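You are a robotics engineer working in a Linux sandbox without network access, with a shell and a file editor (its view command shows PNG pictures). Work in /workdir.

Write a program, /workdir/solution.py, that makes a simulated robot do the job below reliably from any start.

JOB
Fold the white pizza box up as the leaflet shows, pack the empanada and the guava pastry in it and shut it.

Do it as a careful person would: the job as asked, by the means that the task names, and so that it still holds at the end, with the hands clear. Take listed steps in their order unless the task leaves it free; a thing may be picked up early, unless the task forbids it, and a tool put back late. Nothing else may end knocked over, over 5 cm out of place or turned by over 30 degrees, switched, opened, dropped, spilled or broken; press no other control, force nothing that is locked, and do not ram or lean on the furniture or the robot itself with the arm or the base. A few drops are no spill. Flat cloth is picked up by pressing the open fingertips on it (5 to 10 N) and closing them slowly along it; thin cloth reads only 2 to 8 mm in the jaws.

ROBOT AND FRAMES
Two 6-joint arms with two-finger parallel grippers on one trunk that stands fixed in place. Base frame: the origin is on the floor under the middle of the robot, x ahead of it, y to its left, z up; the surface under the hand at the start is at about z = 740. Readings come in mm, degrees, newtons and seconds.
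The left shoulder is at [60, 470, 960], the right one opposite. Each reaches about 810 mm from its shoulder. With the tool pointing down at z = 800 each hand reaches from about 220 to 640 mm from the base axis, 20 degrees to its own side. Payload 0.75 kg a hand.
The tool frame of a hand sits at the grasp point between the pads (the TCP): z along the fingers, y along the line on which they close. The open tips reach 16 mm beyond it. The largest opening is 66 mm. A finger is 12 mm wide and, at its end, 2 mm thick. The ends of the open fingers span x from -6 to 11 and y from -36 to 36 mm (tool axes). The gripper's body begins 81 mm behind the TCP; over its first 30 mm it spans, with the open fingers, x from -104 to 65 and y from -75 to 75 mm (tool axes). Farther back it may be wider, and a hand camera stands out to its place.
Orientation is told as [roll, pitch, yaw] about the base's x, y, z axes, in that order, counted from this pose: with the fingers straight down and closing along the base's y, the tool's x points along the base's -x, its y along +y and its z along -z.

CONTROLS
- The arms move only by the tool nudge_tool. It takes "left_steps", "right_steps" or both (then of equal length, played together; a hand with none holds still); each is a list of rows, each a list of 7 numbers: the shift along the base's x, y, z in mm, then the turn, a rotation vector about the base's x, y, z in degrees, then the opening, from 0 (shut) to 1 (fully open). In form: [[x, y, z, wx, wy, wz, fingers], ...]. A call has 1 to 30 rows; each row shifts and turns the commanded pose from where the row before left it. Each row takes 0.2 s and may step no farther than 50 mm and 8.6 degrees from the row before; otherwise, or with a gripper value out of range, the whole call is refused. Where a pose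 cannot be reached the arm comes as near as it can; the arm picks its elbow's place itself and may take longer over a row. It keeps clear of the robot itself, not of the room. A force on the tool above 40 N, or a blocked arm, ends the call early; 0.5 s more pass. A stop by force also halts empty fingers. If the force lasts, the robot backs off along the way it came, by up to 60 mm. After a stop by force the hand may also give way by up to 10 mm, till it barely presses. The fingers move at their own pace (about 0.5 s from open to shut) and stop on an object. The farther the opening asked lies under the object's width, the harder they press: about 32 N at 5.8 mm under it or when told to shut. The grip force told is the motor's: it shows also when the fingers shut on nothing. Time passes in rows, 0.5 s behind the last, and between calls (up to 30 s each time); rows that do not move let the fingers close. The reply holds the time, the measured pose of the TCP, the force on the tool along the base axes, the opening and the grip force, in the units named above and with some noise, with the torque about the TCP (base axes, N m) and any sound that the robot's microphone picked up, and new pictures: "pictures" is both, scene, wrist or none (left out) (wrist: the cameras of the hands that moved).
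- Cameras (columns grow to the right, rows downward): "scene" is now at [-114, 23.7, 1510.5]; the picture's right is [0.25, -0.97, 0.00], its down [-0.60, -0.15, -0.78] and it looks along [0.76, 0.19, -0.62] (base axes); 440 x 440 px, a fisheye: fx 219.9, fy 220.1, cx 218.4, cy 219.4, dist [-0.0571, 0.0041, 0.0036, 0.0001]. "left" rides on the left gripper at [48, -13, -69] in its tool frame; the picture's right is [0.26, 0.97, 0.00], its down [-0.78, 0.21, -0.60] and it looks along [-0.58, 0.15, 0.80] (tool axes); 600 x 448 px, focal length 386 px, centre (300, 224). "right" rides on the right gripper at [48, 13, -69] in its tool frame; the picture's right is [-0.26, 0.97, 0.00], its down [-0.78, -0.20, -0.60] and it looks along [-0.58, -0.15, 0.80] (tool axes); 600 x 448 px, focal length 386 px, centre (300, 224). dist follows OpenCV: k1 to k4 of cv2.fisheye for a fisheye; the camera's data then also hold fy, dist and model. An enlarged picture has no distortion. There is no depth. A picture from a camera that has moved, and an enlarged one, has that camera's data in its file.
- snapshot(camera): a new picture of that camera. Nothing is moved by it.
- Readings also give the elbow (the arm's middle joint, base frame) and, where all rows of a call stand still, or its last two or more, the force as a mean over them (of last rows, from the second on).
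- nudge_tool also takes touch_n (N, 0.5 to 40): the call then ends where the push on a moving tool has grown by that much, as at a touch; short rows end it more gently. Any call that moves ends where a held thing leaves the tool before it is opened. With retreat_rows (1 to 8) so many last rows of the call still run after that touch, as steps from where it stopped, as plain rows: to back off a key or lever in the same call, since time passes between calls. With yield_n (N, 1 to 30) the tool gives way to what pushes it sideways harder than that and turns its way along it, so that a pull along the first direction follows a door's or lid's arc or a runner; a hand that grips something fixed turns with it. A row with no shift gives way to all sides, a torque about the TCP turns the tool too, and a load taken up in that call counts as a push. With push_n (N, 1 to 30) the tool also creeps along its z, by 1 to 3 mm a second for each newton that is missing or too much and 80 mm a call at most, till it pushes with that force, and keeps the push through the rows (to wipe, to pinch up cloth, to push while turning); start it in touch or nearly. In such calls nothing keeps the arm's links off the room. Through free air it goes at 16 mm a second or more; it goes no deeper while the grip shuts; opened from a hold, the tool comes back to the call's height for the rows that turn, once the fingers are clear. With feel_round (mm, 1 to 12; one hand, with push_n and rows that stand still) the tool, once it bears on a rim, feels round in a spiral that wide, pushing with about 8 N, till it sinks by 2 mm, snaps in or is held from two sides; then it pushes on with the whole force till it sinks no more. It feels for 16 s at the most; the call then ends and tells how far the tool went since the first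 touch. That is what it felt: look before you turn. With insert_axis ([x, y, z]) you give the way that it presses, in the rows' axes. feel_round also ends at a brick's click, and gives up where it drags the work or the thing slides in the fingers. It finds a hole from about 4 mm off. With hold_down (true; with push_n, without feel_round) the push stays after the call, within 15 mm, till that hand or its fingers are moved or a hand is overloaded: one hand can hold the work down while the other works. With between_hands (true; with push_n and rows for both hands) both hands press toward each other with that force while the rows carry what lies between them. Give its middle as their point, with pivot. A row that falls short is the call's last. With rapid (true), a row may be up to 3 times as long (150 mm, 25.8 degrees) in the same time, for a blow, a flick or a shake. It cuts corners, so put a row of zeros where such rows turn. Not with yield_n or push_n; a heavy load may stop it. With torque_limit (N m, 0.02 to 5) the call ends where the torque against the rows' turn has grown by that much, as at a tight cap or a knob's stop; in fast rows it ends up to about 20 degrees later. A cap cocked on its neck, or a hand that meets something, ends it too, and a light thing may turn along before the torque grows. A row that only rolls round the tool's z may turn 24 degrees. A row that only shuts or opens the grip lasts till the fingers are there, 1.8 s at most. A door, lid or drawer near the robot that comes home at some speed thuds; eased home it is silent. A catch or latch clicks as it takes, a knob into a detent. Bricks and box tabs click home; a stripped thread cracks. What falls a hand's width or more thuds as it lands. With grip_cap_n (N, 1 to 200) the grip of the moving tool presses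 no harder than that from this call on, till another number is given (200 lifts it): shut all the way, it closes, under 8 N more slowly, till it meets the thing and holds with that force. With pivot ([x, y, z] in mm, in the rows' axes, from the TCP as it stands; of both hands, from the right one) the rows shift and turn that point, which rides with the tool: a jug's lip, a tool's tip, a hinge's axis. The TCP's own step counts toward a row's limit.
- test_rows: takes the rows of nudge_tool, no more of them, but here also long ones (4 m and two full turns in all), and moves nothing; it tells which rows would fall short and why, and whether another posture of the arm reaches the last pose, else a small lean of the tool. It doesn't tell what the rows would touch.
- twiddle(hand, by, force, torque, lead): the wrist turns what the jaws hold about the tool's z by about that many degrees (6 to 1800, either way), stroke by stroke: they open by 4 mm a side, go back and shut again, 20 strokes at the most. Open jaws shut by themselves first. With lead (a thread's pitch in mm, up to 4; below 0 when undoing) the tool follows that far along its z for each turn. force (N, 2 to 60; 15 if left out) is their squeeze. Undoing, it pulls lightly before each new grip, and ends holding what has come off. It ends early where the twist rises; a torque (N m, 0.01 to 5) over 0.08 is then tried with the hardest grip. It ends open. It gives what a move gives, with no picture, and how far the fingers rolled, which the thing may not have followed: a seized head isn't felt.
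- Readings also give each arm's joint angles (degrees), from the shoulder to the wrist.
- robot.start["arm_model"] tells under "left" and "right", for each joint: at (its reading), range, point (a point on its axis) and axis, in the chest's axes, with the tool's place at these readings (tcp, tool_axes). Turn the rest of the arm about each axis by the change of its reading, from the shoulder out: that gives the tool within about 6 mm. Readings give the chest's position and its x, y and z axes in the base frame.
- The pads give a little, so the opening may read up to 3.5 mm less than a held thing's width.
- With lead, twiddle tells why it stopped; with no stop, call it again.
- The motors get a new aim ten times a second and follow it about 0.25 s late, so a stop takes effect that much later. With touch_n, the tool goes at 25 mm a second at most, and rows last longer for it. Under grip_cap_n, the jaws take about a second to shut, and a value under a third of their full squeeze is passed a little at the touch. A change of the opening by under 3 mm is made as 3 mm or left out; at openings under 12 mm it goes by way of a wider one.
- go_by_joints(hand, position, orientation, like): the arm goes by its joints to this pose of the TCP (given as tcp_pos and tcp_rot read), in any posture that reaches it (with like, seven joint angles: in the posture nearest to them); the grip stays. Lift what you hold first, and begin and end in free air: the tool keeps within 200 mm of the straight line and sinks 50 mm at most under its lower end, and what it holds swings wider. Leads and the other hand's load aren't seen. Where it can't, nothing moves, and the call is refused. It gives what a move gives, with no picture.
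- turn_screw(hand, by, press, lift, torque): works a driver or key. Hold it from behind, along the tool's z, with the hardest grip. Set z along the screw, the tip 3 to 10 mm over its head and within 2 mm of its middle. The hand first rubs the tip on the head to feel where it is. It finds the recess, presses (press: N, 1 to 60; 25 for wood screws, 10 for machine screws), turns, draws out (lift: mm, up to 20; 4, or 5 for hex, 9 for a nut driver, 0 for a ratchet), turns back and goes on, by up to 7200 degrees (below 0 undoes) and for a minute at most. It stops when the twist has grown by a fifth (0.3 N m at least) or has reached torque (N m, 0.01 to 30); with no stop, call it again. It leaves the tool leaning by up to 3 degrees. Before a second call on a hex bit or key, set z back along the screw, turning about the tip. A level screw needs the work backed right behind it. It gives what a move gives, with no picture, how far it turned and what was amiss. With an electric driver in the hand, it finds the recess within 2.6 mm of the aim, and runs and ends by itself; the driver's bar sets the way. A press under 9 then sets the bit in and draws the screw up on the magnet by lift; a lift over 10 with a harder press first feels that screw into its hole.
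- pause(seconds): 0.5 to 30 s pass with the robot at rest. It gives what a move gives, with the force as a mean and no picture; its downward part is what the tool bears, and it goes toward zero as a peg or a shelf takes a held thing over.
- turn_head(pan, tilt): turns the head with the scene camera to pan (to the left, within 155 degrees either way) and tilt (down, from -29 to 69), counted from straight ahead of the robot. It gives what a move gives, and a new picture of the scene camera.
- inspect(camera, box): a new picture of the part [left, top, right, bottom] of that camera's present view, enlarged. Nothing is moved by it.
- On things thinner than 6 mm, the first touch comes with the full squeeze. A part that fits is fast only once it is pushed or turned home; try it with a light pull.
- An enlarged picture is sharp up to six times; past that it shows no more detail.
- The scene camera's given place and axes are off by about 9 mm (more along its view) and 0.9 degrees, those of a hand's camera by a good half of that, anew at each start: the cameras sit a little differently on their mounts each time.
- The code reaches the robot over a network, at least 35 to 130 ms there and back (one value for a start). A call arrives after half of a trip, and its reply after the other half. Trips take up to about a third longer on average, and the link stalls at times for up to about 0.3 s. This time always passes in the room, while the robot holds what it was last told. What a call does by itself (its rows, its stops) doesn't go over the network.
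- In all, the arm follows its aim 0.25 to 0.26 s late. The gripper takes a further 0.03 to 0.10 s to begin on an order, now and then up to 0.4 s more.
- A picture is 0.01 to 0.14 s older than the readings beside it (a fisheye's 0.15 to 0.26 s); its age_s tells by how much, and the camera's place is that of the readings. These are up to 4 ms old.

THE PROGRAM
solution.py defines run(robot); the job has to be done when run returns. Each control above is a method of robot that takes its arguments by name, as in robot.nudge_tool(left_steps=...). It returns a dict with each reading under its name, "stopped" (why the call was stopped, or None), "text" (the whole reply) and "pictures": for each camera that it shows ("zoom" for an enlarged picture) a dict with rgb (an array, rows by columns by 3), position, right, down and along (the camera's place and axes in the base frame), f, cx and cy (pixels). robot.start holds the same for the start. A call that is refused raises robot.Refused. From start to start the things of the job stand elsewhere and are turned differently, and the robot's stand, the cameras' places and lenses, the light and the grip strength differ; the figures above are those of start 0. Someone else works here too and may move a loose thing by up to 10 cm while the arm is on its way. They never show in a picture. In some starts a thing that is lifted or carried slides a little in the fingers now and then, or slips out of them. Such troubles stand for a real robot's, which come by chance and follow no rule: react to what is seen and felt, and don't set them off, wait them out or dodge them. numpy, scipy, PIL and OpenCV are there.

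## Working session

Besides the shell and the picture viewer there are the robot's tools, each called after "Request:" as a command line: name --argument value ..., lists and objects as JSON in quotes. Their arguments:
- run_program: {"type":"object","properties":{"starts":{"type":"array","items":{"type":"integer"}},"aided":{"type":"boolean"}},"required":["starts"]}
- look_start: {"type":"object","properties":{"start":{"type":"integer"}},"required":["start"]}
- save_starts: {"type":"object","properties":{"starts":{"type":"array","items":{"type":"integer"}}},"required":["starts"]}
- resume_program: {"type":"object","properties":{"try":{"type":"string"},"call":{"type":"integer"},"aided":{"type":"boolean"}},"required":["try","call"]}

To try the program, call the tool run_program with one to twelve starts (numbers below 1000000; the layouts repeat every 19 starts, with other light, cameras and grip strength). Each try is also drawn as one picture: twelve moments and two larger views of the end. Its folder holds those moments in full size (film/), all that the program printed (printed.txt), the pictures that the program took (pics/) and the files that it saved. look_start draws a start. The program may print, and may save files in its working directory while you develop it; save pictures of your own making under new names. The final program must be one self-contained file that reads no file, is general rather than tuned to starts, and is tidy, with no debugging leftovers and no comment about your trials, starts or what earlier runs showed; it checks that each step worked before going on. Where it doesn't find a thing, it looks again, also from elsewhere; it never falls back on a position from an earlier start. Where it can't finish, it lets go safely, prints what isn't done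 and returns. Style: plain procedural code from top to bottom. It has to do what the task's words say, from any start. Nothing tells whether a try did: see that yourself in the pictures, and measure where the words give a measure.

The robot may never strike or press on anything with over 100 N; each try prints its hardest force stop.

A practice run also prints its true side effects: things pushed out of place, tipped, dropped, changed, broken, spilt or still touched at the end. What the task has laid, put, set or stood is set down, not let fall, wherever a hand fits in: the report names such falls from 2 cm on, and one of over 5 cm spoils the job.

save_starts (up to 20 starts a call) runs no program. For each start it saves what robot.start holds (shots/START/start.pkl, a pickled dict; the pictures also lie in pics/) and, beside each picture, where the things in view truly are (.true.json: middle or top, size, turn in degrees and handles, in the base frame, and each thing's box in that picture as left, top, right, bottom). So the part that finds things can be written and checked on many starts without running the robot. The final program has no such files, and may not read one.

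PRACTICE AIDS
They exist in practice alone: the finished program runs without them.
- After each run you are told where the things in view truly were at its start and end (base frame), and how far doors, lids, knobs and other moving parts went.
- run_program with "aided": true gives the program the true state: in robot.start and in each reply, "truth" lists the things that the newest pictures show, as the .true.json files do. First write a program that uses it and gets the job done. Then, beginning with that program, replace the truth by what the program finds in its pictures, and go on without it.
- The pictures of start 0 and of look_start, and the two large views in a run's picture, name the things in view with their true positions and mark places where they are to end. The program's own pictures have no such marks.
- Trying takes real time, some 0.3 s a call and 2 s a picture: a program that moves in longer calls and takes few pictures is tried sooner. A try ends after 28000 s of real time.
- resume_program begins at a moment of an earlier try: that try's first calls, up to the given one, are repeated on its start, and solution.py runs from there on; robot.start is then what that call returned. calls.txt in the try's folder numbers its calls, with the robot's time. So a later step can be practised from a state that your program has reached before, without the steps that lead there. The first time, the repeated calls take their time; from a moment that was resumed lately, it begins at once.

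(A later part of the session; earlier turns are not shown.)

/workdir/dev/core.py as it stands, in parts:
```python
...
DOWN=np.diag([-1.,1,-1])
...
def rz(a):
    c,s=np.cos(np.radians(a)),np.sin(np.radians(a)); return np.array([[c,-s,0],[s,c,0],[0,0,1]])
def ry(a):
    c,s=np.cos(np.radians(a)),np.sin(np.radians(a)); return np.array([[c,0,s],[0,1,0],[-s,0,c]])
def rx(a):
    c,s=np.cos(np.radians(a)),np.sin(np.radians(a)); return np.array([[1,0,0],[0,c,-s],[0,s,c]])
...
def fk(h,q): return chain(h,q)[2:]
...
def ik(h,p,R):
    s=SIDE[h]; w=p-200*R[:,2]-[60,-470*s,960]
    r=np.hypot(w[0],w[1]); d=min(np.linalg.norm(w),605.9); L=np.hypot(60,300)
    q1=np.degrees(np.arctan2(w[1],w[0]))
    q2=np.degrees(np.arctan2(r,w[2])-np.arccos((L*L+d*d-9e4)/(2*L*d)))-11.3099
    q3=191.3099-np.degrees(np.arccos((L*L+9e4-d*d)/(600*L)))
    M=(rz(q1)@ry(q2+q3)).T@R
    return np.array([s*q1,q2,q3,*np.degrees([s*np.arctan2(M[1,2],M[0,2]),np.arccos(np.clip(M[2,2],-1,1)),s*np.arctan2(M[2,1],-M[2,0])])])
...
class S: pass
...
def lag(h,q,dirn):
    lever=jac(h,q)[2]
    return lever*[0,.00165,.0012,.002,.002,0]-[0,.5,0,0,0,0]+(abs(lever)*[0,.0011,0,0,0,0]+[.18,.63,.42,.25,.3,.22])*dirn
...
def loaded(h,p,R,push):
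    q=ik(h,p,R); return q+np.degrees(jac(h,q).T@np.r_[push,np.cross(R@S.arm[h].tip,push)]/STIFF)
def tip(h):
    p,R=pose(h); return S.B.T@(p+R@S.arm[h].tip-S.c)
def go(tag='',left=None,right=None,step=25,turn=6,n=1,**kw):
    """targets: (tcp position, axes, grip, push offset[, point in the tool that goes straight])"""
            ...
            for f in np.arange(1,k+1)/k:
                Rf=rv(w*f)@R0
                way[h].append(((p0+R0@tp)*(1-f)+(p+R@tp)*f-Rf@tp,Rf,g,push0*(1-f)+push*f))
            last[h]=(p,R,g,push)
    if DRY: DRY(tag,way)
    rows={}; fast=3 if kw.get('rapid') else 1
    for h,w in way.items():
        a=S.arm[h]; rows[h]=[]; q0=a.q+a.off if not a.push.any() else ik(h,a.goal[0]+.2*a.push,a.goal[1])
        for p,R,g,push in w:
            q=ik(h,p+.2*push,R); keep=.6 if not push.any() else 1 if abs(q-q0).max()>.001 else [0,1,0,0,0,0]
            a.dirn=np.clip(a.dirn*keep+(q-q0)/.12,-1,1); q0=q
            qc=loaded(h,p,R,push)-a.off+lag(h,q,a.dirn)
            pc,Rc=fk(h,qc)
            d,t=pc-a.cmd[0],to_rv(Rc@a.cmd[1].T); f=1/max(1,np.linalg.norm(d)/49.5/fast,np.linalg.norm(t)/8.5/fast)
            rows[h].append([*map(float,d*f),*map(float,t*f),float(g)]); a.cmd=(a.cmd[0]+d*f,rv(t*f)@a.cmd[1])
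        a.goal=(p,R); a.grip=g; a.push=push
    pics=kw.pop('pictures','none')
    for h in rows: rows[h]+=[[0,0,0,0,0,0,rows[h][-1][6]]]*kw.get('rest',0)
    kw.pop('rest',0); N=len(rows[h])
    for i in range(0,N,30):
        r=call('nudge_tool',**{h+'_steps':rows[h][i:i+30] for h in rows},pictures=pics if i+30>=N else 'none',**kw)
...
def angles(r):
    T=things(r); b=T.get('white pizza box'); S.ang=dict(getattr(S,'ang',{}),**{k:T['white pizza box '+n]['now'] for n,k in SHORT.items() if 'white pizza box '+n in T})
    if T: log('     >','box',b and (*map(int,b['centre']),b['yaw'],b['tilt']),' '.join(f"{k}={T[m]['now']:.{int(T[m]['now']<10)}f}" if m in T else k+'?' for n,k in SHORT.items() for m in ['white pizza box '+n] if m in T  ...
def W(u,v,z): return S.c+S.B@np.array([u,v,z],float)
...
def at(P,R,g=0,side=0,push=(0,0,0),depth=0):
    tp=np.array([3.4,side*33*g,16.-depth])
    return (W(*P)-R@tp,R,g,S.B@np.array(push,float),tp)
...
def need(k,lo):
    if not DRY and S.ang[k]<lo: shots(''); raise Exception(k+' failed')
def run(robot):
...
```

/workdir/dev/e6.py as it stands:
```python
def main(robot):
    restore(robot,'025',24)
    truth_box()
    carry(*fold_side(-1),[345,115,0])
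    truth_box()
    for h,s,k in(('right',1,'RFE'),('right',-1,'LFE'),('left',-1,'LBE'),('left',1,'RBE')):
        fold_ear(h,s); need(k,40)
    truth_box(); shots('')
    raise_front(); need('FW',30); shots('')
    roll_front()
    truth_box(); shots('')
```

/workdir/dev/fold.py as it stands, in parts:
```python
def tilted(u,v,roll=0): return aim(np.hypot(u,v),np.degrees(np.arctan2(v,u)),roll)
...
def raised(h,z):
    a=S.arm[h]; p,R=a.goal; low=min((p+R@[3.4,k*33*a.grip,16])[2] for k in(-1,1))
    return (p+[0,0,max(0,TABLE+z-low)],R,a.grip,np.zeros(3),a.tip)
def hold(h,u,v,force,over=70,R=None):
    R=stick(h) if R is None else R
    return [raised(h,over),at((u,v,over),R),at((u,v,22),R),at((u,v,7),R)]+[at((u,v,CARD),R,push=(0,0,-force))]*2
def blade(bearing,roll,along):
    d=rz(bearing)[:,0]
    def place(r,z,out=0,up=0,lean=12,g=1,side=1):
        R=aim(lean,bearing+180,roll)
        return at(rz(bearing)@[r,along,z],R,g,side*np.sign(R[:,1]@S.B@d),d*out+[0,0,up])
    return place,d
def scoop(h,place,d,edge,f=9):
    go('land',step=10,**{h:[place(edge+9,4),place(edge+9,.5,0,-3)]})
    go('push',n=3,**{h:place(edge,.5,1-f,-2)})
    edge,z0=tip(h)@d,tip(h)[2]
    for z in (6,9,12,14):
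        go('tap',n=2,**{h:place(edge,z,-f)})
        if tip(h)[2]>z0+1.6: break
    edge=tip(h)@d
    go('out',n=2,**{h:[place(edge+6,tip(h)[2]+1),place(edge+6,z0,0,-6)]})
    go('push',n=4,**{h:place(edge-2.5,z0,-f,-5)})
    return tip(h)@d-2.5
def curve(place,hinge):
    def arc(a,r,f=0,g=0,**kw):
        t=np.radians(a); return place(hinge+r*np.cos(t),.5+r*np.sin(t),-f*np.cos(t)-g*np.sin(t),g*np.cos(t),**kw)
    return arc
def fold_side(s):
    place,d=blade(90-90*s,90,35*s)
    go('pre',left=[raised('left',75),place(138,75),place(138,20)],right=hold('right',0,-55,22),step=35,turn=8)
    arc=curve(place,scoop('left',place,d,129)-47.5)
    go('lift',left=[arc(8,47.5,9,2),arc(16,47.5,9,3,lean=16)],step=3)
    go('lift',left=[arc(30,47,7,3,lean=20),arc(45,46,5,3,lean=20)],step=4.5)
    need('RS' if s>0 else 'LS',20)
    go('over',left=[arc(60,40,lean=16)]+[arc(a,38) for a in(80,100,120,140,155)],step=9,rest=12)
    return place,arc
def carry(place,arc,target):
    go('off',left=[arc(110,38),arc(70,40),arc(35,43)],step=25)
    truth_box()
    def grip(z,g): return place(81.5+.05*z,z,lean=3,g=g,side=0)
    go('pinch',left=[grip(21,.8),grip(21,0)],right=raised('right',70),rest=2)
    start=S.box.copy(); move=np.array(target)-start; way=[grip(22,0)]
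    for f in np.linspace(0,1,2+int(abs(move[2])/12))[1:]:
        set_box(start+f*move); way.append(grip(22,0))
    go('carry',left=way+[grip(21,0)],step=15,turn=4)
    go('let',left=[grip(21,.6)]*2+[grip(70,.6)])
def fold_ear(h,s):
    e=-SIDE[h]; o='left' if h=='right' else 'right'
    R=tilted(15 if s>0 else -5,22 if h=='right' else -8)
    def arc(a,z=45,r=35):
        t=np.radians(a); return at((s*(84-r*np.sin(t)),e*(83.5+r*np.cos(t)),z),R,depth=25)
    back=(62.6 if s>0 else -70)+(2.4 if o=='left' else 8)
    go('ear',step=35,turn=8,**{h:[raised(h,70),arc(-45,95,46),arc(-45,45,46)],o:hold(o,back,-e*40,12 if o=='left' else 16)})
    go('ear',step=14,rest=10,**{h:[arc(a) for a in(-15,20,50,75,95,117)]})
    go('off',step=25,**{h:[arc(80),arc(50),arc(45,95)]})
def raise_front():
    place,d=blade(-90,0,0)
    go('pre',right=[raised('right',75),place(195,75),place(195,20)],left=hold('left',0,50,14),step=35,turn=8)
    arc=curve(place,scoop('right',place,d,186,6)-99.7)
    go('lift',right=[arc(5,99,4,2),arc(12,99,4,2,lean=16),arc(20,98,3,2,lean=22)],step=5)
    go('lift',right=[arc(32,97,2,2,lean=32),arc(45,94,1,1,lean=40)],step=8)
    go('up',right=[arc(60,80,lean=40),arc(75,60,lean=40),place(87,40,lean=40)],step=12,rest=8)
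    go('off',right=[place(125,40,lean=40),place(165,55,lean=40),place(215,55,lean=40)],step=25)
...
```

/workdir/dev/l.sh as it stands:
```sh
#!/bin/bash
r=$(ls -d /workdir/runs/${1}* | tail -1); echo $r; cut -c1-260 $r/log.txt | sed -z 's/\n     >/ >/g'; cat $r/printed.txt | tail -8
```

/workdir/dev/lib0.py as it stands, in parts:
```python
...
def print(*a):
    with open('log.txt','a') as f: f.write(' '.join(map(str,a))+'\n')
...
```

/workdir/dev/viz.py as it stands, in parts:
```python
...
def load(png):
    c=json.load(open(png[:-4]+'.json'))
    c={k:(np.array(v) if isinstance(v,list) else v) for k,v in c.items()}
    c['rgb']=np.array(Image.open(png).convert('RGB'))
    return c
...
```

```bash
cd /workdir/dev; ./l.sh | sed 's/ RS=7[56]//; s/ w66 r3..//'
```

```text
/workdir/runs/034_start9
TRUE [399.6 151.4   0.1] 5
27 h l at -137.1,4.7,20.5 err 0.9,-0.3,0.5 F 3,-0,4  > box (404, 148, 742, 0.0, 0) LS=0.1
28 h r at 4.2,-43.5,0.3 err -0.8,-1.5,-2.6 F -12,-15,29 w0 r572  > box (404, 149, 741, 0.0, 0) LS=0.1
=== lean 6 3 f 10 3
TRUE [399.6 152.    0.2] 5
31 land l at -137.7,6.7,0.4 err 0.3,1.7,-0.1 F -0,0,12  > box (404, 149, 741, 0.0, 0) LS=0.1
32 push l at -130.4,5.7,0.7 err -1.4,0.7,0.2 F -13,9,5  > box (405, 149, 741, 0.0, 0)
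33 a4 l at -129.6,6.4,2.9 err -0.7,1.4,-0.9 F -15,7,1  > box (405, 149, 741, 0.0, 0) LS=2.6
34 a8 l at -128.5,6.8,5.4 err -0.8,1.8,-1.4 F -10,0,-8  > box (406, 149, 741, -1.0, 0) LS=5.5
35 a12 l at -128.1,7.1,7.2 err -1.6,2.1,-2.6 F -11,1,-9  > box (406, 149, 741, -1.0, 0) LS=8.0
36 a16 l at -127.2,7.4,9.4 err -1.6,2.4,-3.4 F -10,1,-10  > box (406, 149, 741, -1.0, 0) LS=11
37 a22 l at -115.7,6.7,20.2 err 8.5,1.7,3.0 F -1,1,-6  > box (407, 149, 741, -1.0, 0)
38 out l at -139.3,4.6,20.4 err 0.7,-0.4,0.4 F 6,-9,-4  > box (407, 149, 741, -1.0, 0)
=== lean 6 2 f 12 5
TRUE [402.6 152.2  -0.8] 5
41 land l at -137.0,5.2,0.8 err 1.0,0.2,0.3 F -6,5,11  > box (407, 149, 741, -1.0, 0)
42 push l at -130.4,5.7,0.5 err -1.4,0.7,0.0 F -15,8,6  > box (407, 149, 741, -1.0, 0)
43 a4 l at -128.2,6.7,2.7 err -0.3,1.7,-0.9 F -18,8,2  > box (409, 149, 741, -2.0, 0) LS=2.7
44 a8 l at -126.6,7.2,4.4 err -0.4,2.2,-2.1 F -12,2,-10  > box (410, 149, 741, -2.0, 0) LS=4.6
45 a12 l at -125.4,7.9,6.6 err -1.0,2.9,-2.8 F -12,2,-8  > box (412, 148, 741, -3.0, 0) LS=6.9
46 a16 l at -125.2,7.9,8.9 err -1.4,2.9,-3.4 F -11,3,-9  > box (412, 148, 741, -3.0, 0) LS=9.7
47 a22 l at -124.0,8.1,12.6 err -1.7,3.1,-3.8 F -11,0,-10  > box (412, 148, 741, -3.0, 0) LS=15
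48 a30 l at -122.3,8.0,17.6 err -2.6,3.0,-4.1 F -13,2,-9  > box (412, 148, 741, -3.0, 0) LS=20
49 out l at -139.4,5.4,20.5 err 0.6,0.4,0.5 F 7,-8,-4  > box (412, 148, 741, -3.0, 0) LS=3.8
```

```bash
cd /workdir/dev; python3 - <<'E'
s=open('core.py').read()
old=s[s.index("        for p,R,g,push in w:\n            q=ik(h,p+.2*push,R)"):s.index("            pc,Rc=fk(h,qc)")]
new="""        p0=a.goal[0]
        for p,R,g,push in w:
            q,ql=ik(h,p+.2*push,R),loaded(h,p,R,push)
            if push.any() and np.linalg.norm(p-p0)<.01: a.dirn=np.clip((ql-ik(h,p,R))/.3,-1,1)
            else: a.dirn=np.clip(a.dirn*(1 if push.any() else .6)+(q-q0)/.12,-1,1)
            p0,q0,qc=p,q,ql-a.off+lag(h,q,a.dirn)
"""
s=s.replace(old,new).replace("(.85 if k!='LS' else .05)","1.5")
open('core.py','w').write(s)
s=open('fold.py').read()
a=s.index('def scoop'); b=s.index('def curve')
s=s[:a]+'''def braced(h,force):
    a=S.arm[h]; return (*a.goal,a.grip,a.push*[0,0,1]+S.B@force,a.tip)
def scoop(h,place,d,edge,length,f):
    o='left' if h=='right' else 'right'
    go('land',step=10,**{h:[place(edge+9,4,lean=6),place(edge+9,.5,0,-3,lean=6)]})
    go('push',n=3,**{h:place(edge,.5,-8,-2,lean=6),o:braced(o,d*.4*f)})
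    arc=curve(place,tip(h)@d-length); give=.4*f
    go('lift',step=2.5,**{h:[arc(a,length-give*min(1,a/12)**.7,f,lean=2) for a in(3,8,14,22,30)]})
    return arc
'''+s[b:]
a=s.index('def fold_side'); b=s.index('def carry')
s=s[:a]+'''def fold_side(s):
    place,d=blade(90-90*s,90,5*s)
    go('pre',left=[raised('left',75),place(138,75,lean=6),place(138,20,lean=6)],right=at((5,-110,60),tilted(0,36)),step=35,turn=8)
    go('hold',right=hold('right',5,-42,22,30,tilted(0,36)),step=35)
    arc=scoop('left',place,d,129,47.5,14)
    need('RS' if s>0 else 'LS',15)
    go('over',left=[arc(45,42,7,2,lean=10),arc(60,38,2,lean=12)]+[arc(a,36) for a in(80,100,120,140,155)],right=braced('right',d*0),step=9,rest=12)
    return place,arc
'''+s[b:]
s=s.replace("""    arc=curve(place,scoop('right',place,d,186,6)-99.7)
    go('lift',right=[arc(5,99,4,2),arc(12,99,4,2,lean=16),arc(20,98,3,2,lean=22)],step=5)
    go('lift',right=[arc(32,97,2,2,lean=32),arc(45,94,1,1,lean=40)],step=8)
""","""    arc=scoop('right',place,d,186,99.7,8)
    go('lift',right=[arc(38,96,4,2,lean=22),arc(47,94,1,1,lean=40)],left=braced('left',d*0),step=8)
""").replace("place(195,75),place(195,20)]","place(195,75,lean=6),place(195,20,lean=6)]").replace("**{h:[arc(a,length-give*min(1,a/12)**.7,f,lean=2)","**{h:[arc(a,length-give*min(1,a/12)**.7,f,lean=2)").replace("go('lift',step=2.5,","go('lift',step=length/19,")
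open('fold.py','w').write(s)
E
./mk.sh core.py see.py cal.py fold.py e6.py; python3 dry.py 515 | cut -c1-150
```

```text
 10.4 over    n14  gap   3! | l r417 pl51 st108 lo99 q[ 48  31 104 -15  38 150] | r r570 pl157 st27 lo51 q[52 63 51 33 41 32]
 16.2 off     n6   gap   3! | l r411 pl40 st121 lo109 q[ 56  24 115 -17  36 160]
 33.6 ear     n13  gap 103  | l r431 pl27 st44 lo75 q[ 51  24 125  26  18  27] | r r506 pl6! st81 lo89 q[65 36 98 27 31 43]
time 88.80000000000004
```

```bash
cd /workdir/dev; python3 - <<'E'
s=open('fold.py').read()
s=s.replace("""[arc(45,42,7,2,lean=10),arc(60,38,2,lean=12)]+[arc(a,36) for a in(80,100,120,140,155)]""","""[arc(45,42,7,2,lean=10),arc(60,38,2,lean=12),arc(80,36,lean=14)]+[arc(a,36,lean=22,g=.5) for a in(100,120,140,155)]""")
s=s.replace("left=[arc(110,38),arc(70,40),arc(35,43)]","left=[arc(110,38,lean=20,g=.5),arc(70,40,g=.5),arc(35,43,g=.8)]")
open('fold.py','w').write(s)
E
./mk.sh core.py see.py cal.py fold.py e6.py; python3 dry.py 515 v | cut -c1-150 | head -14
```

```text
  0.0 pre     n11  gap  79  | l r523 pl30 st15 lo101 q[ 56  25 115  -8  37 152] | r r526 pl112 st44 lo108 q[48 46 74 39 38 21]
  2.8 hold    n8   gap  34  | r r570 pl157 st27 lo51 q[52 63 51 33 41 32]
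  5.0 land    n3   gap  34  | l r376 pl24 st188 lo82 q[ 56  28 115  -9  34 153]
  6.2 push    n3   gap  26  | l r381 pl27 st179 lo82 q[ 55  29 113  -9  35 152] | r r570 pl157 st27 lo51 q[52 63 51 33 41 32]
  7.4 lift    n12  gap  18  | l r397 pl38 st167 lo82 q[ 52  28 109  -2  42 143]
 10.4 over    n14  gap   8! | l r393 pl51 st115 lo99 q[ 53  29 111 -34  32 171]! | r r570 pl157 st27 lo51 q[52 63 51 33 41 32]
 16.2 off     n6   gap  17  | l r389 pl40 st127 lo109 q[ 56  24 115 -17  36 160]
 18.0 pinch   n4   gap  16  | l r396 pl51 st172 lo99 q[ 52  28 110  -4  41 145] | r r569 pl157 st34 lo73 q[52 56 51 30 46 37]
 19.8 carry   n7   gap  16  | l r396 pl31 st189 lo99 q[ 61  28 110  -4  41 154]
 21.8 let     n4   gap  32  | l r400 pl20 st232 lo99 q[ 61  21 109  -4  49 154]
 23.2 ear     n18  gap  37  | l r431 pl39 st34 lo75 q[ 37  35 102  21  33  20] | r r569 pl163 st9 lo77 q[48 51 68  6 35 44]
 27.4 ear     n10  gap  66  | r r534 pl129 st21 lo77 q[57 51 68 -1 35 57]
 32.0 off     n5   gap  87  | r r514 pl129 st68 lo77 q[54 40 78  2 35 52]
 33.6 ear     n13  gap 103  | l r431 pl27 st44 lo75 q[ 51  24 125  26  18  27] | r r506 pl6! st81 lo89 q[65 36 98 27 31 43]
```

```bash
cd /workdir/dev; sed -i 's/tilted(0,36)/tilted(0,42)/g; s/blade(90-90\*s,90,5\*s)/blade(90-90*s,90,8*s)/; s/lean=22,g=.5/lean=20,g=.5/' fold.py; ./mk.sh core.py see.py cal.py fold.py e6.py; python3 dry.py 515 v | cut -c1-150 | head -8
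```

```text
  0.0 pre     n11  gap  92  | l r523 pl30 st15 lo101 q[ 56  25 115  -8  37 152] | r r520 pl112 st42 lo97 q[47 45 79 53 35  7]
  2.8 hold    n8   gap  39  | r r558 pl157 st24 lo40 q[51 62 57 47 35 18]
  5.0 land    n3   gap  39  | l r374 pl24 st188 lo82 q[ 56  28 115  -9  34 153]
  6.2 push    n3   gap  32  | l r379 pl27 st179 lo82 q[ 55  28 114  -9  35 152] | r r558 pl157 st24 lo40 q[51 62 57 47 35 18]
  7.4 lift    n12  gap  27  | l r395 pl38 st167 lo82 q[ 51  27 110  -2  41 143]
 10.4 over    n14  gap  15  | l r395 pl51 st114 lo100 q[ 51  29 110 -30  32 166] | r r558 pl157 st24 lo40 q[51 62 57 47 35 18]
 16.2 off     n6   gap  22  | l r389 pl40 st127 lo109 q[ 56  24 115 -17  35 160]
 18.0 pinch   n4   gap  24  | l r394 pl51 st172 lo99 q[ 52  27 110  -4  41 144] | r r556 pl157 st31 lo63 q[51 54 59 41 40 26]
```

Request:
resume_program --try "025_start9" --call 24 --aided true

```text
start 9: the program ran to its end; ended at 83 s after 16 calls; force stops 0; side effects: takeout is still touched; picture: runs/035_start9/film.png
truly, at the start (base frame, mm): white pizza box middle [366.0, 150.0, 741.0], turned -13.0 degrees; empanada middle [306.0, -184.0, 755.0], turned -84.0 degrees; white pizza box inside top [367.0, 152.0, 743.0], turned -13.0 degrees; guava pastry middle [406.0, -183.0, 755.0], turned -94.0 degrees; small baking sheet middle [356.0, -184.0, 744.0], turned -90.0 degrees; white pizza box inner wall middle [330.0, -11.0, 741.0], turned to 0.0 degrees (shut 90.0, open 0.0); white pizza box wall top middle [336.0, 16.0, 741.0], turned to -0.0 degrees (shut 90.0, open 0.0); white pizza box front wall middle [342.0, 42.0, 741.0], turned to -0.0 degrees (shut 90.0, open 0.0); white pizza box right front ear middle [444.0, 17.0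, 741.0], turned to -0.0 degrees (shut 90.0, open 0.0); white pizza box left side middle [263.0, 174.0, 741.0], turned to 0.0 degrees (shut 90.0, open 0.0); white pizza box left front ear middle [239.0, 64.0, 741.0], turned to -0.0 degrees (shut 90.0, open 0.0); white pizza box back wall middle [391.0, 258.0, 741.0], turned to -0.0 degrees (shut 90.0, open 0.0); white pizza box right side middle [469.0, 127.0, 741.0], turned to 0.0 degrees (shut 90.0, open 0.0); white pizza box left back ear middle [288.0, 281.0, 741.0], turned to 0.0 degrees (shut 90.0, open 0.0); white pizza box right back ear middle [494.0, 235.0, 741.0], turned to 0.0 degrees (shut 90.0, open 0.0); white pizza box lid middle [414.0, 361.0, 741.0], turned to 0.0 degrees (shut 90.0, open 0.0)
truly, at the end (base frame, mm): white pizza box middle [405.0, 143.0, 741.0], turned -3.0 degrees; empanada middle [306.0, -184.0, 755.0], turned -84.0 degrees; white pizza box inside top [405.0, 145.0, 743.0], turned -3.0 degrees; guava pastry middle [406.0, -183.0, 755.0], turned -94.0 degrees; white pizza box right side middle [497.0, 139.0, 763.0], turned to 64.7 degrees (shut 90.0, open 0.0); white pizza box right front ear middle [467.0, 49.0, 775.0], turned to 73.8 degrees (shut 90.0, open 0.0); white pizza box back wall middle [410.0, 253.0, 741.0], turned to 0.2 degrees (shut 90.0, open 0.0); white pizza box front wall middle [400.0, 32.0, 742.0], turned to 0.4 degrees (shut 90.0, open 0.0); white pizza box wall top middle [399.0, 5.0, 742.0], turned to 0.8 degrees (shut 90.0, open 0.0); white pizza box inner wall middle [398.0, -22.0, 743.0], turned to -0.0 degrees (shut 90.0, open 0.0); white pizza box right lid wing middle [510.0, 358.0, 742.0], turned to 0.2 degrees (shut 90.0, open 0.0); white pizza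 box left side middle [300.0, 147.0, 743.0], turned to 4.3 degrees (shut 90.0, open 0.0); white pizza box lid middle [415.0, 359.0, 742.0], turned to -0.2 degrees (shut 90.0, open 0.0); white pizza box left back ear middle [305.0, 258.0, 743.0], turned to 0.3 degrees (shut 90.0, open 0.0); white pizza box left front ear middle [295.0, 35.0, 743.0], turned to 0.0 degrees (shut 90.0, open 0.0); white pizza box left lid wing middle [319.0, 366.0, 742.0], turned to 0.3 degrees (shut 90.0, open 0.0)
truly, parts that move: white pizza box inner wall turns from 90 (shut) to 0 (open) degrees: 0 at the start, 0 to 0 on the way, -0 at the end; white pizza box wall top turns from 90 (shut) to 0 (open) degrees: -0 at the start, -0 to 0.8 on the way, 0.8 at the end; white pizza box front wall turns from 90 (shut) to 0 (open) degrees: -0 at the start, -0 to 0.8 on the way, 0.4 at the end; white pizza box right front ear turns from 90 (shut) to 0 (open) degrees: -0 at the start, -0 to 73.8 on the way, 73.8 at the end; white pizza box left side turns from 90 (shut) to 0 (open) degrees: 0 at the start, 0 to 20.1 on the way, 4.3 at the end; white pizza box left front ear turns from 90 (shut) to 0 (open) degrees: -0 at the start, -0 to -0 on the way, 0 at the end; white pizza box back wall turns from 90 (shut) to 0 (open) degrees: -0 at the start, -0.1 to 0.3 on the way, 0.2 at the end; white pizza box right side turns from 90 (shut) to 0 (open) degrees: 0 at the start, 0 to 75.5 on the way, 64.7 at the end
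```

```bash
cd /workdir/dev; ./l.sh
```

```text
/workdir/runs/035_start9
TRUE [399.6 151.4   0.1] 5
26 pre l at -137.2,8.0,20.4 err 0.8,-0.0,0.4 F 2,-2,4 w66 r374 
26 pre r at 6.0,-110.9,63.6 err 1.0,-0.9,3.6 F -6,-7,2 w0 r505  > box (404, 148, 742, 0.0, 0) RS=76
27 hold r at 4.0,-43.8,0.3 err -1.0,-1.8,-2.6 F -9,-11,29 w0 r559  > box (405, 149, 741, 0.0, 0) RS=75
28 land l at -138.5,9.1,0.4 err -0.5,1.1,-0.1 F 0,-3,14 w66 r373  > box (405, 149, 741, 0.0, 0) RS=75
29 push l at -130.0,8.8,0.4 err -1.0,0.8,-0.1 F -13,6,3 w66 r379 
29 push r at 4.1,-43.7,0.3 err -0.9,-1.7,-2.6 F 0,-9,30 w0 r559  > box (405, 149, 741, 0.0, 0) RS=75
30 lift l at -124.2,11.1,17.0 err -5.4,3.1,-4.5 F -17,3,-8 w66 r393  > box (407, 149, 741, -2.0, 0) LS=20 RS=75
31 over l at -49.0,7.5,15.3 err 0.9,-0.5,-0.4 F -4,4,3 w66 r395 
31 over r at 6.6,-44.1,0.5 err 1.6,-2.1,-2.4 F 2,-1,28 w0 r560  > box (409, 149, 741, -2.0, 0) LS=4.3 RS=75
32 off l at -116.2,7.7,26.8 err 1.6,-0.3,1.7 F 2,-3,3 w66 r373  > box (409, 149, 741, -2.0, 0) LS=4.3 RS=75
TRUE [404.6 152.2  -1.8] 5
34 pinch l at -82.5,7.8,21.4 err 0.1,-0.2,0.4 F -6,6,1 w0 r394 
34 pinch r at 1.5,-46.9,62.3 err 0.1,-4.2,-7.7 F 4,6,-4 w0 r556  > box (405, 143, 741, -2.0, 0) LS=4.3 RS=75
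35 carry l at -82.5,9.5,20.0 err 0.1,1.5,-1.0 F -3,7,3 w0 r393  > box (405, 143, 741, -2.0, 0) LS=4.3 RS=75
36 let l at -86.3,7.8,70.0 err -1.3,-0.2,-0.0 F -1,2,-7 w40 r398  > box (405, 143, 741, -2.0, 0) LS=4.3 RS=75
TRUE [400.  145.8  -2.3] 5
38 ear l at 62.5,40.5,3.1 err -2.5,0.5,0.2 F -7,3,22 w0 r461 
38 ear r at 117.7,-115.6,46.4 err 1.2,0.4,1.4 F 7,7,0 w0 r587  > box (405, 143, 741, -2.0, 0) LS=4.3 RS=75
39 ear r at 51.0,-68.4,43.6 err -1.8,-0.8,-1.4 F -10,-16,2 w0 r586  > box (405, 143, 741, -3.0, 0) LS=4.3 RS=70
40 off r at 60.2,-107.6,97.0 err 0.9,0.6,2.0 F 2,3,-5 w0 r559  > box (405, 143, 741, -3.0, 0) LS=4.3 RS=65
CRASH KeyError('RFE') [('run', 173), ('main', 410), ('need', 171)]
```

```bash
cd /workdir/dev; python3 - <<'E'
s=open('core.py').read()
s=s.replace("S.ang[k]<lo","S.ang.get(k,99)<lo")
open('core.py','w').write(s)
s=open('fold.py').read()
a=s.index('def scoop'); b=s.index('def curve')
s=s[:a]+'''def scoop(h,place,d,edge,length,f,lean):
    o='left' if h=='right' else 'right'
    go('land',step=10,**{h:[place(edge+9,4,lean=6),place(edge+9,.5,0,-3,lean=6)]})
    go('push',n=3,**{h:place(edge,.5,-8,-2,lean=6),o:braced(o,d*.4*f)})
    edge=tip(h)@d; arc=curve(place,edge-length); give=.4*f
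    go('lift',step=length/19,**{h:[arc(a,length-give*min(1,a/12)**.7,f,lean=2) for a in(3,8,14,22,29)]})
    edge+=np.hypot(tip(h)@d-edge+length,tip(h)[2]-.5)-length
    go('out',step=10,**{h:[place(edge+7,tip(h)[2],lean=6),place(edge+8,5,lean=lean),place(edge+8,.5,0,-3,lean=lean)]})
    go('push',n=3,**{h:place(edge-2,.5,-5,-2,lean=lean)})
    return curve(place,tip(h)@d-length+1)
'''+s[b:]
s=s.replace("""129,47.5,14)
    need('RS' if s>0 else 'LS',15)
    go('over',left=[arc(45,42,7,2,lean=10),arc(60,38,2,lean=12),arc(80,36,lean=14)]+[arc(a,36,lean=20,g=.5) for a in(100,120,140,155)],right=braced('right',d*0),step=9,rest=12)
""","""129,47.5,14,20)
    go('lift',left=[arc(a,r,7,2,lean=20) for a,r in((10,46),(20,44.5),(32,43),(45,42))],step=4.5)
    need('RS' if s>0 else 'LS',25)
    go('over',left=[arc(60,38,2,lean=20),arc(80,36,lean=20)]+[arc(a,36,lean=20,g=.5) for a in(100,120,140,155)],right=braced('right',d*0),step=9,rest=12)
""")
s=s.replace("""186,99.7,8)
    go('lift',right=[arc(38,96,4,2,lean=22),arc(47,94,1,1,lean=40)],left=braced('left',d*0),step=8)
""","""186,99.7,8,30)
    go('lift',right=[arc(10,98,4,1,lean=30),arc(22,97,3,1,lean=30),arc(35,96,2,1,lean=36),arc(47,93,1,1,lean=40)],left=braced('left',d*0),step=8)
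""")
s=s.replace("go('off',step=25,**{h:[arc(80),arc(50),arc(45,95)]})","go('off',step=25,**{h:[arc(80),arc(40),arc(35,95)]})")
open('fold.py','w').write(s)
E
./mk.sh core.py see.py cal.py fold.py e6.py; python3 dry.py 515 | cut -c1-150 | head -8
```

```text
 10.4 out     n6   gap  37  | l r386 pl10 st177 lo85 q[  62   26  121  -38   29 -175]!
 12.2 push    n3   gap  46  | l r354 pl14 st182 lo85 q[  61   26  120  -37   29 -177]!
 13.4 lift    n10  gap  47  | l r364 pl21 st174 lo89 q[ 58  22 118 -32  33 174]!
 16.0 over    n12  gap  15! | l r399 pl45 st107 lo100 q[ 51  29 109 -30  32 164]! | r r558 pl157 st24 lo40 q[51 62 57 47 35 18]
 38.8 ear     n13  gap 107  | l r431 pl27 st44 lo75 q[ 51  24 125  26  18  27] | r r506 pl6! st77 lo89 q[65 36 98 27 31 43]
time 98.20000000000005
```

```bash
cd /workdir/dev; python3 - <<'E'
import pickle
st=pickle.load(open('/workdir/shots/9/start.pkl','rb'))
m=st['arm_model']['left']
print([ (j['range']) for j in (m['joints'] if 'joints' in m else [])] or m)
exec(open('core.py').read())
for X,Y in((400,150),(390,175),(400,110)):
  for lean in(6,20):
    for t in(0,8,15):
        R=ry(-lean)@rx(-t)@rz(90)@DOWN
        print(X,Y,lean,t,R[:,2].round(2),ik('left',np.array([X-100,Y,760.]),R).round())
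E
```

```text
{'at': [51.36, 14.31, 0.0, 71.91, 0.0, 94.52, 51.26], 'range': [[-175.0, 175.0], [-104.0, 70.0], [0.0, 0.0], [2.0, 178.0], [-175.0, 175.0], [-105.0, 126.0], [-175.0, 175.0]], 'point': [[60.0, 470.0, -48.1], [60.0, 470.0, 0.0], [60.0, 470.0, 0.0], [142.3, 367.0, 276.0], [266.9, 211.1, 289.2], [329.2, 133.2, 295.8], [328.4, 134.3, 191.0]], 'axis': [[0.0, 0.0, -1.0], [0.7811, 0.6244, 0.0], [0.0, 0.0, 0.0], [0.7811, 0.6244, 0.0], [-0.623, 0.7794, -0.066], [0.7811, 0.6244, 0.0], [0.0081, -0.0101, 0.9999]], 'slides': [False, False, False, False, False, False, False], 'tcp': [327.7, 135.2, 96.0], 'tool_axes': [[-1.0, 0.001, 0.0073], [0.0011, 0.9999, 0.0101], [-0.0073, 0.0101, -0.9999]]}
400 150 6 0 [ 0.1  0.  -1. ] [ 56.  29. 112.  -8.  36. 152.]
400 150 6 8 [ 0.1 -0.1 -1. ] [ 53.  27. 117.   0.  26. 143.]
400 150 6 15 [ 0.1 -0.3 -1. ] [ 51.  26. 121.  16.  18. 125.]
400 150 20 0 [ 0.3  0.  -0.9] [  62.   28.  118.  -37.   30. -176.]
400 150 20 8 [ 0.3 -0.1 -0.9] [  59.   26.  123.  -44.   18. -171.]
400 150 20 15 [ 0.3 -0.3 -0.9] [  57.   25.  128.  -63.    9. -155.]
390 175 6 0 [ 0.1  0.  -1. ] [ 55.  26. 118.  -9.  33. 152.]
390 175 6 8 [ 0.1 -0.1 -1. ] [ 52.  24. 123.   1.  23. 141.]
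390 175 6 15 [ 0.1 -0.3 -1. ] [ 49.  23. 127.  20.  15. 119.]
390 175 20 0 [ 0.3  0.  -0.9] [  61.   25.  124.  -41.   27. -172.]
390 175 20 8 [ 0.3 -0.1 -0.9] [  59.   23.  129.  -52.   16. -164.]
390 175 20 15 [ 0.3 -0.3 -0.9] [  56.   22.  133.  -85.    7. -133.]
400 110 6 0 [ 0.1  0.  -1. ] [ 59.  33. 103.  -8.  40. 155.]
400 110 6 8 [ 0.1 -0.1 -1. ] [ 57.  31. 109.  -1.  30. 147.]
400 110 6 15 [ 0.1 -0.3 -1. ] [ 55.  29. 114.  11.  21. 134.]
400 110 20 0 [ 0.3  0.  -0.9] [  65.   32.  109.  -33.   34. -179.]
400 110 20 8 [ 0.3 -0.1 -0.9] [  63.   30.  115.  -37.   23. -176.]
400 110 20 15 [ 0.3 -0.3 -0.9] [  61.   28.  120.  -46.   13. -168.]
```

```bash
cd /workdir/dev; sed -i 's/blade(90-90\*s,90,8\*s)/blade(90-90*s,-90,8*s)/' fold.py; ./mk.sh core.py see.py cal.py fold.py e6.py; python3 dry.py 515 v | cut -c1-150 | head -15
```

```text
  0.0 pre     n28  gap  59  | l r523 pl30 st10 lo98 q[ 56  25 114  -8  38 -27] | r r520 pl112 st42 lo97 q[47 45 79 53 35  7]
  6.2 hold    n8   gap  39  | r r558 pl157 st24 lo40 q[51 62 57 47 35 18]
  8.4 land    n3   gap  39  | l r379 pl24 st188 lo79 q[ 56  28 114  -9  35 -27]
  9.6 push    n3   gap  30  | l r384 pl27 st179 lo79 q[ 55  29 113  -9  35 -28] | r r558 pl157 st24 lo40 q[51 62 57 47 35 18]
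 10.8 lift    n12  gap  19  | l r400 pl38 st167 lo80 q[ 52  28 109  -2  42 -36]
 13.8 out     n6   gap  31  | l r392 pl10 st177 lo77 q[ 63  26 119 -37  30   4]
 15.6 push    n3   gap  51  | l r360 pl14 st182 lo77 q[ 61  27 118 -37  30   2]
 16.8 lift    n10  gap  51  | l r369 pl21 st174 lo81 q[ 59  23 116 -32  34  -6]
 19.4 over    n12  gap  11! | l r404 pl45 st107 lo92 q[ 51  30 108 -29  33 -16] | r r558 pl157 st24 lo40 q[51 62 57 47 35 18]
 24.8 off     n6   gap  23  | l r399 pl46 st120 lo102 q[ 56  25 113 -17  36 -21]
 26.6 pinch   n4   gap  11! | l r399 pl56 st172 lo98 q[ 52  28 109  -4  41 -35] | r r556 pl157 st31 lo63 q[51 54 59 41 40 26]
 28.4 carry   n7   gap  11! | l r400 pl31 st189 lo98 q[ 61  28 109  -4  42 -26]
 30.4 let     n4   gap  29  | l r403 pl20 st232 lo98 q[ 62  22 108  -3  49 -26]
 31.8 ear     n18  gap  11! | l r431 pl39 st34 lo75 q[ 37  35 102  21  33  20] | r r555 pl161 st9 lo77 q[48 51 68  6 35 44]
 36.0 ear     n10  gap  66  | r r534 pl129 st21 lo77 q[57 51 68 -1 35 57]
```

```bash
cd /workdir/dev; python3 - <<'E'
s=open('fold.py').read()
s=s.replace("""go('pinch',left=[grip(21,.8),grip(21,0)],right=raised('right',70),rest=2)""","""go('pinch',left=[grip(21,.8),grip(21,0)],right=[raised('right',20),at((5,-130,70),tilted(0,42))],rest=2)""")
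open('fold.py','w').write(s)
E
./mk.sh core.py see.py cal.py fold.py e6.py; python3 dry.py 515 | cut -c1-150 | head -15
```

```text
 19.4 over    n12  gap  11! | l r404 pl45 st107 lo92 q[ 51  30 108 -29  33 -16] | r r558 pl157 st24 lo40 q[51 62 57 47 35 18]
 26.6 pinch   n7   gap  11! | l r399 pl57 st172 lo98 q[ 52  28 109  -4  41 -35] | r r557 pl157 st27 lo49 q[45 42 84 55 35  4]
 42.8 ear     n13  gap 107  | l r431 pl27 st44 lo75 q[ 51  24 125  26  18  27] | r r506 pl6! st77 lo89 q[65 36 98 27 31 43]
time 102.20000000000003
```

Request:
resume_program --try "025_start9" --call 24 --aided true

```text
start 9: the program ran to its end; ended at 152 s after 49 calls; force stops 0; side effects: takeout is still touched; picture: runs/036_start9/film.png
truly, at the start (base frame, mm): white pizza box middle [366.0, 150.0, 741.0], turned -13.0 degrees; empanada middle [306.0, -184.0, 755.0], turned -84.0 degrees; white pizza box inside top [367.0, 152.0, 743.0], turned -13.0 degrees; guava pastry middle [406.0, -183.0, 755.0], turned -94.0 degrees; small baking sheet middle [356.0, -184.0, 744.0], turned -90.0 degrees; white pizza box inner wall middle [330.0, -11.0, 741.0], turned to 0.0 degrees (shut 90.0, open 0.0); white pizza box wall top middle [336.0, 16.0, 741.0], turned to -0.0 degrees (shut 90.0, open 0.0); white pizza box front wall middle [342.0, 42.0, 741.0], turned to -0.0 degrees (shut 90.0, open 0.0); white pizza box right front ear middle [444.0, 17.0, 741.0], turned to -0.0 degrees (shut 90.0, open 0.0); white pizza box left side middle [263.0, 174.0, 741.0], turned to 0.0 degrees (shut 90.0, open 0.0); white pizza box left front ear middle [239.0, 64.0, 741.0], turned to -0.0 degrees (shut 90.0, open 0.0); white pizza box back wall middle [391.0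, 258.0, 741.0], turned to -0.0 degrees (shut 90.0, open 0.0); white pizza box right side middle [469.0, 127.0, 741.0], turned to 0.0 degrees (shut 90.0, open 0.0); white pizza box left back ear middle [288.0, 281.0, 741.0], turned to 0.0 degrees (shut 90.0, open 0.0); white pizza box right back ear middle [494.0, 235.0, 741.0], turned to 0.0 degrees (shut 90.0, open 0.0); white pizza box lid middle [414.0, 361.0, 741.0], turned to 0.0 degrees (shut 90.0, open 0.0)
truly, at the end (base frame, mm): white pizza box middle [350.0, 101.0, 741.0], turned -3.0 degrees; empanada middle [306.0, -184.0, 755.0], turned -84.0 degrees; white pizza box inside top [350.0, 103.0, 743.0], turned -3.0 degrees; guava pastry middle [406.0, -183.0, 755.0], turned -94.0 degrees; white pizza box inner wall middle [346.0, 12.0, 803.0], turned to 1.6 degrees (shut 90.0, open 0.0); white pizza box wall top middle [345.0, -8.0, 785.0], turned to 77.2 degrees (shut 90.0, open 0.0); white pizza box back wall middle [355.0, 212.0, 742.0], turned to 0.5 degrees (shut 90.0, open 0.0); white pizza box front wall middle [345.0, 2.0, 762.0], turned to 59.0 degrees (shut 90.0, open 0.0); white pizza box right back ear middle [424.0, 191.0, 774.0], turned to 67.2 degrees (shut 90.0, open 0.0); white pizza box left back ear middle [286.0, 195.0, 774.0], turned to 73.9 degrees (shut 90.0, open 0.0); white pizza box left front ear middle [281.0, 23.0, 776.0], turned to 94.0 degrees (shut 90.0, open 0.0); white pizza box right side middle [442.0, 97.0, 763.0], turned to 63.4 degrees (shut 90.0, open 0.0); white pizza box left side middle [258.0, 105.0, 763.0], turned to 64.2 degrees (shut 90.0, open 0.0); white pizza box lid middle [360.0, 317.0, 742.0], turned to -0.6 degrees (shut 90.0, open 0.0); white pizza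 box right lid wing middle [455.0, 316.0, 742.0], turned to 0.2 degrees (shut 90.0, open 0.0); white pizza box left lid wing middle [264.0, 324.0, 742.0], turned to 0.3 degrees (shut 90.0, open 0.0)
truly, parts that move: white pizza box inner wall turns from 90 (shut) to 0 (open) degrees: 0 at the start, -10 to 15 on the way, 1.6 at the end; white pizza box wall top turns from 90 (shut) to 0 (open) degrees: -0 at the start, -0 to 144.3 on the way, 77.2 at the end; white pizza box front wall turns from 90 (shut) to 0 (open) degrees: -0 at the start, -0 to 106.4 on the way, 59 at the end; white pizza box right front ear turns from 90 (shut) to 0 (open) degrees: -0 at the start, -0.8 to 169.3 on the way, 95.5 at the end; white pizza box left side turns from 90 (shut) to 0 (open) degrees: 0 at the start, 0 to 147.9 on the way, 64.2 at the end; white pizza box left front ear turns from 90 (shut) to 0 (open) degrees: -0 at the start, -31.8 to 169.3 on the way, 94 at the end; white pizza box back wall turns from 90 (shut) to 0 (open) degrees: -0 at the start, -0.1 to 0.5 on the way, 0.5 at the end; white pizza box right side turns from 90 (shut) to 0 (open) degrees: 0 at the start, 0 to 75.5 on the way, 63.4 at the end
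```

```bash
cd /workdir/dev; ./l.sh
```

```text
/workdir/runs/036_start9
TRUE [399.6 151.4   0.1] 5
26 pre l at -137.2,8.9,20.6 err 0.8,0.9,0.6 F 2,-3,4 w66 r379 
26 pre r at 6.0,-109.6,65.1 err 1.0,0.4,5.1 F -4,-4,2 w0 r506  > box (404, 148, 742, 0.0, 0) RS=76
27 hold r at 3.5,-42.7,0.3 err -1.5,-0.7,-2.6 F -0,-1,27 w0 r560  > box (405, 150, 741, 0.0, 0) RS=75
28 land l at -137.1,8.9,0.4 err 0.9,0.9,-0.1 F -1,3,10 w66 r378  > box (405, 150, 741, 0.0, 0) RS=75
29 push l at -129.7,9.5,0.3 err -0.7,1.5,-0.2 F -11,6,4 w66 r384 
29 push r at 3.6,-42.6,0.3 err -1.4,-0.6,-2.6 F -3,-10,31 w0 r560  > box (405, 150, 741, 0.0, 0) RS=75
30 lift l at -124.6,11.2,16.4 err -5.7,3.2,-4.4 F -17,2,-8 w66 r397  > box (407, 150, 741, -1.0, 0) LS=19 RS=75
31 out l at -135.8,8.7,0.6 err -0.3,0.7,0.1 F -1,0,12 w66 r352  > box (407, 150, 741, -1.0, 0) LS=3.5 RS=75
32 push l at -128.6,7.5,0.8 err -3.2,-0.5,0.3 F -14,8,11 w66 r357  > box (407, 150, 741, -1.0, 0) LS=3.4 RS=75
33 lift l at -113.1,6.7,32.5 err -1.3,-1.3,2.4 F -9,-0,-6 w66 r365  > box (407, 150, 741, -1.0, 0) LS=48 RS=75
34 over l at -52.7,5.0,20.5 err -3.1,-3.0,4.8 F -12,8,14 w66 r399 
34 over r at 5.3,-42.9,0.3 err 0.3,-0.9,-2.6 F -2,-0,28 w0 r560  > box (407, 149, 741, -1.0, 0) LS=148 RS=75 LBE=-31.7 LFE=-31.8
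35 off l at -115.8,8.6,26.0 err 1.5,0.6,0.8 F 3,-4,2 w66 r378  > box (407, 149, 741, -1.0, 0) LS=81 RS=75 LBE=-11.8 LFE=-11.8
TRUE [402.6 152.2  -1.1] 5
37 pinch l at -82.5,8.2,22.5 err 0.1,0.2,1.5 F -2,4,1 w2 r399 
37 pinch r at 4.0,-130.9,69.3 err -1.0,-0.9,-0.7 F 5,5,-6 w0 r489  > box (409, 146, 742, -1.0, 0) LS=86 RS=75 LBE=-11.8 LFE=-11.8
38 carry l at -80.5,8.7,21.6 err 2.0,0.7,0.6 F -4,9,6 w2 r400  > box (353, 109, 741, 0.0, 0) LS=87 RS=75 LBE=-11.8 LFE=-11.8
39 let l at -85.7,8.1,69.5 err -0.7,0.1,-0.5 F 0,1,-7 w40 r403  > box (353, 109, 741, 0.0, 0) LS=81 RS=75 LBE=-11.8 LFE=-11.8
TRUE [348.4 111.8   0.4] 5
41 ear l at 64.0,41.7,3.3 err -1.0,1.7,0.4 F -1,2,23 w0 r431 
41 ear r at 116.1,-116.1,47.0 err -0.4,-0.0,2.0 F -2,-2,1 w0 r535  > box (353, 109, 741, 0.0, 0) LS=81 RS=75 LBE=-11.8 LFE=-11.8
42 ear r at 52.2,-68.2,43.1 err -0.6,-0.6,-1.9 F -6,-11,2 w0 r533  > box (353, 109, 741, 0.0, 0) LS=81 RS=70 LBE=-11.8 LFE=-11.8 RFE=138
43 off r at 65.1,-111.9,96.6 err 1.2,0.2,1.6 F -0,-0,-5 w0 r507  > box (353, 109, 741, 0.0, 0) LS=81 RS=69 LBE=-11.8 LFE=-11.8 RFE=75
44 ear l at -68.4,41.9,3.6 err -0.8,1.9,0.7 F 2,3,26 w0 r335 
44 ear r at -116.9,-115.8,47.1 err -0.4,0.2,2.1 F -2,-3,2 w0 r438  > box (351, 111, 741, 0.0, 0) LS=81 RS=69 LBE=-11.8 LFE=-11.8 RFE=75
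45 ear r at -52.5,-69.0,43.6 err 0.4,-1.4,-1.4 F -3,-9,2 w0 r511  > box (351, 110, 741, 0.0, 0) LS=80 RS=69 LBE=-11.8 LFE=130 RFE=75
46 off r at -62.5,-111.5,96.0 err 1.4,0.6,1.0 F 0,-1,-6 w0 r472  > box (351, 110, 741, 0.0, 0) LS=78 RS=69 LBE=-11.8 LFE=71 RFE=75
47 ear l at -116.4,117.0,46.8 err 0.1,1.0,1.8 F -2,2,2 w0 r288 
47 ear r at -63.0,-39.0,2.1 err -1.0,1.0,-0.8 F 2,5,20 w0 r491  > box (351, 110, 741, -1.0, 0) LS=70 RS=69 LBE=-6.3 LFE=29 RFE=75
48 ear l at -51.2,69.0,44.2 err 1.7,1.4,-0.8 F -5,5,2 w0 r369  > box (353, 108, 741, -2.0, 0) LS=75 RS=69 LBE=136 LFE=13 RFE=75
49 off l at -62.9,113.1,96.0 err 1.0,0.9,1.0 F -0,3,-6 w0 r334  > box (353, 108, 741, -2.0, 0) LS=72 RS=69 LBE=74 LFE=17 RFE=75
50 ear l at 116.1,117.0,47.0 err -0.5,0.9,2.0 F -2,1,1 w0 r417 
50 ear r at 70.0,-39.5,1.2 err -0.6,0.5,-1.7 F 4,7,21 w0 r558  > box (351, 104, 741, -2.0, 0) LS=72 RS=69 LBE=74 LFE=17 RFE=75
51 ear l at 53.7,69.2,44.4 err 0.9,1.6,-0.6 F -6,7,2 w0 r395  > box (351, 104, 741, -2.0, 0) LS=72 RS=74 LBE=74 RBE=125 LFE=17 RFE=75
52 off l at 65.6,112.3,96.3 err 1.7,0.2,1.3 F -1,0,-6 w0 r382  > box (351, 104, 741, -2.0, 0) LS=72 RS=72 LBE=74 RBE=67 LFE=17 RFE=75
TRUE [346.6 106.8  -1.8] 5 > box (351, 104, 741, -2.0, 0) LS=72 RS=72 LBE=74 RBE=67 LFE=17 RFE=75
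55 pre l at -2.1,51.1,3.2 err -2.1,1.1,0.3 F -2,3,25 w0 r379 
55 pre r at 0.5,-194.2,21.7 err 0.5,0.8,1.7 F -3,-2,0 w66 r485  > box (349, 101, 741, -3.0, 0) LS=72 RS=72 LBE=74 RBE=67 LFE=17 RFE=75
56 land r at -1.1,-196.7,-1.8 err -1.1,-1.7,-2.3 F 3,2,11 w66 r483  > box (349, 101, 741, -3.0, 0) LS=72 RS=72 LBE=74 RBE=67 LFE=17 RFE=75
57 push l at -2.1,51.1,3.2 err -2.1,1.1,0.3 F -2,6,25 w0 r379 
57 push r at -3.2,-188.1,-1.6 err -3.2,-2.1,-2.1 F -7,-18,6 w66 r491  > box (349, 101, 741, -3.0, 0) LS=72 RS=72 LBE=74 RBE=67 LFE=17 RFE=75
58 lift r at -2.4,-172.3,47.9 err -2.4,0.6,0.6 F -1,-5,-6 w66 r517  > box (350, 101, 741, -3.0, 0) LS=64 RS=72 LBE=74 RBE=67 LFE=30 RFE=75 FW=15 WT=17 IW=15
59 out r at 0.9,-194.5,-0.9 err 0.9,-1.8,-1.4 F 0,-1,10 w66 r415  > box (350, 101, 741, -3.0, 0) LS=64 RS=72 LBE=74 RBE=67 LFE=32 RFE=75 WT=1.8
60 push r at -0.9,-186.4,-0.6 err -0.9,-3.6,-1.1 F -8,-18,8 w66 r422  > box (350, 101, 741, -3.0, 0) LS=64 RS=72 LBE=74 RBE=67 LFE=32 RFE=75 WT=1.8
61 lift l at -1.8,51.0,3.2 err -1.8,1.0,0.3 F -1,2,25 w0 r379 
61 lift r at 0.4,-151.7,69.5 err 0.4,-0.7,1.0 F -0,-2,-6 w66 r422  > box (350, 101, 741, -3.0, 0) LS=60 RS=72 LBE=74 RBE=67 LFE=54 RFE=75 FW=37 WT=14 IW=9.3
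62 up r at 2.0,-84.2,47.0 err 2.0,2.8,7.0 F -3,-8,9 w66 r472  > box (350, 101, 741, -3.0, 0) LS=62 RS=70 LBE=74 RBE=67 LFE=100 RFE=104 FW=95 WT=4.4
63 off r at 0.8,-214.6,57.1 err 0.8,0.4,2.1 F 6,6,-5 w66 r376  > box (350, 101, 741, -3.0, 0) LS=64 RS=70 LBE=74 RBE=67 LFE=64 RFE=75 FW=46 WT=4.1 > box (350, 101, 741, -3.0, 0) LS=64 RS=70 LBE=74 RBE=67 LFE=64 RFE=75 FW=46 WT=4.1
65 roll r at 1.5,-121.6,52.8 err 1.5,-1.6,-0.2 F -6,-10,3 w41 r439  > box (350, 101, 741, -3.0, 0) LS=63 RS=70 LBE=74 RBE=67 LFE=88 RFE=89 FW=87 WT=5.8 IW=2.4
66 roll r at 3.0,-98.5,46.1 err 3.0,-2.5,0.1 F -5,-12,4 w41 r461  > box (350, 101, 741, -3.0, 0) LS=64 RS=69 LBE=74 RBE=67 LFE=111 RFE=121 FW=99 WT=16 IW=10
67 roll r at 3.6,-86.9,40.2 err 3.6,1.1,6.2 F -5,-11,7 w41 r503  > box (350, 101, 741, -3.0, 0) LS=64 RS=67 LBE=74 RBE=67 LFE=137 RFE=144 FW=106 WT=41 IW=12
68 roll r at 4.0,-77.6,39.8 err 4.0,10.4,17.8 F -3,-4,10 w30 r549  > box (350, 101, 741, -3.0, 0) LS=66 RS=65 LBE=74 RBE=67 LFE=158 RFE=158 FW=106 WT=67 IW=10
69 roll r at 4.1,-80.6,34.1 err 4.1,7.4,14.1 F -3,-8,9 w21 r558  > box (350, 101, 741, -3.0, 0) LS=64 RS=64 LBE=74 RBE=67 LFE=169 RFE=169 FW=105 WT=103 IW=7.7
70 shut r at 4.3,-78.1,34.3 err 4.3,4.9,14.3 F -7,-13,13 w12 r566  > box (350, 101, 741, -3.0, 0) LS=64 RS=64 LBE=74 RBE=67 LFE=169 RFE=169 FW=99 WT=144 IW=-10.0
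71 open r at 0.5,-84.4,74.3 err 0.5,-1.4,-0.7 F 0,0,-5 w34 r569  > box (350, 101, 741, -3.0, 0) LS=64 RS=63 LBE=74 RBE=67 LFE=97 RFE=98 FW=60 WT=79 IW=1.6
TRUE [345.  103.8  -2.3] 5 > box (350, 101, 741, -3.0, 0) LS=64 RS=63 LBE=74 RBE=67 LFE=94 RFE=96 FW=59 WT=77 IW=1.6
```

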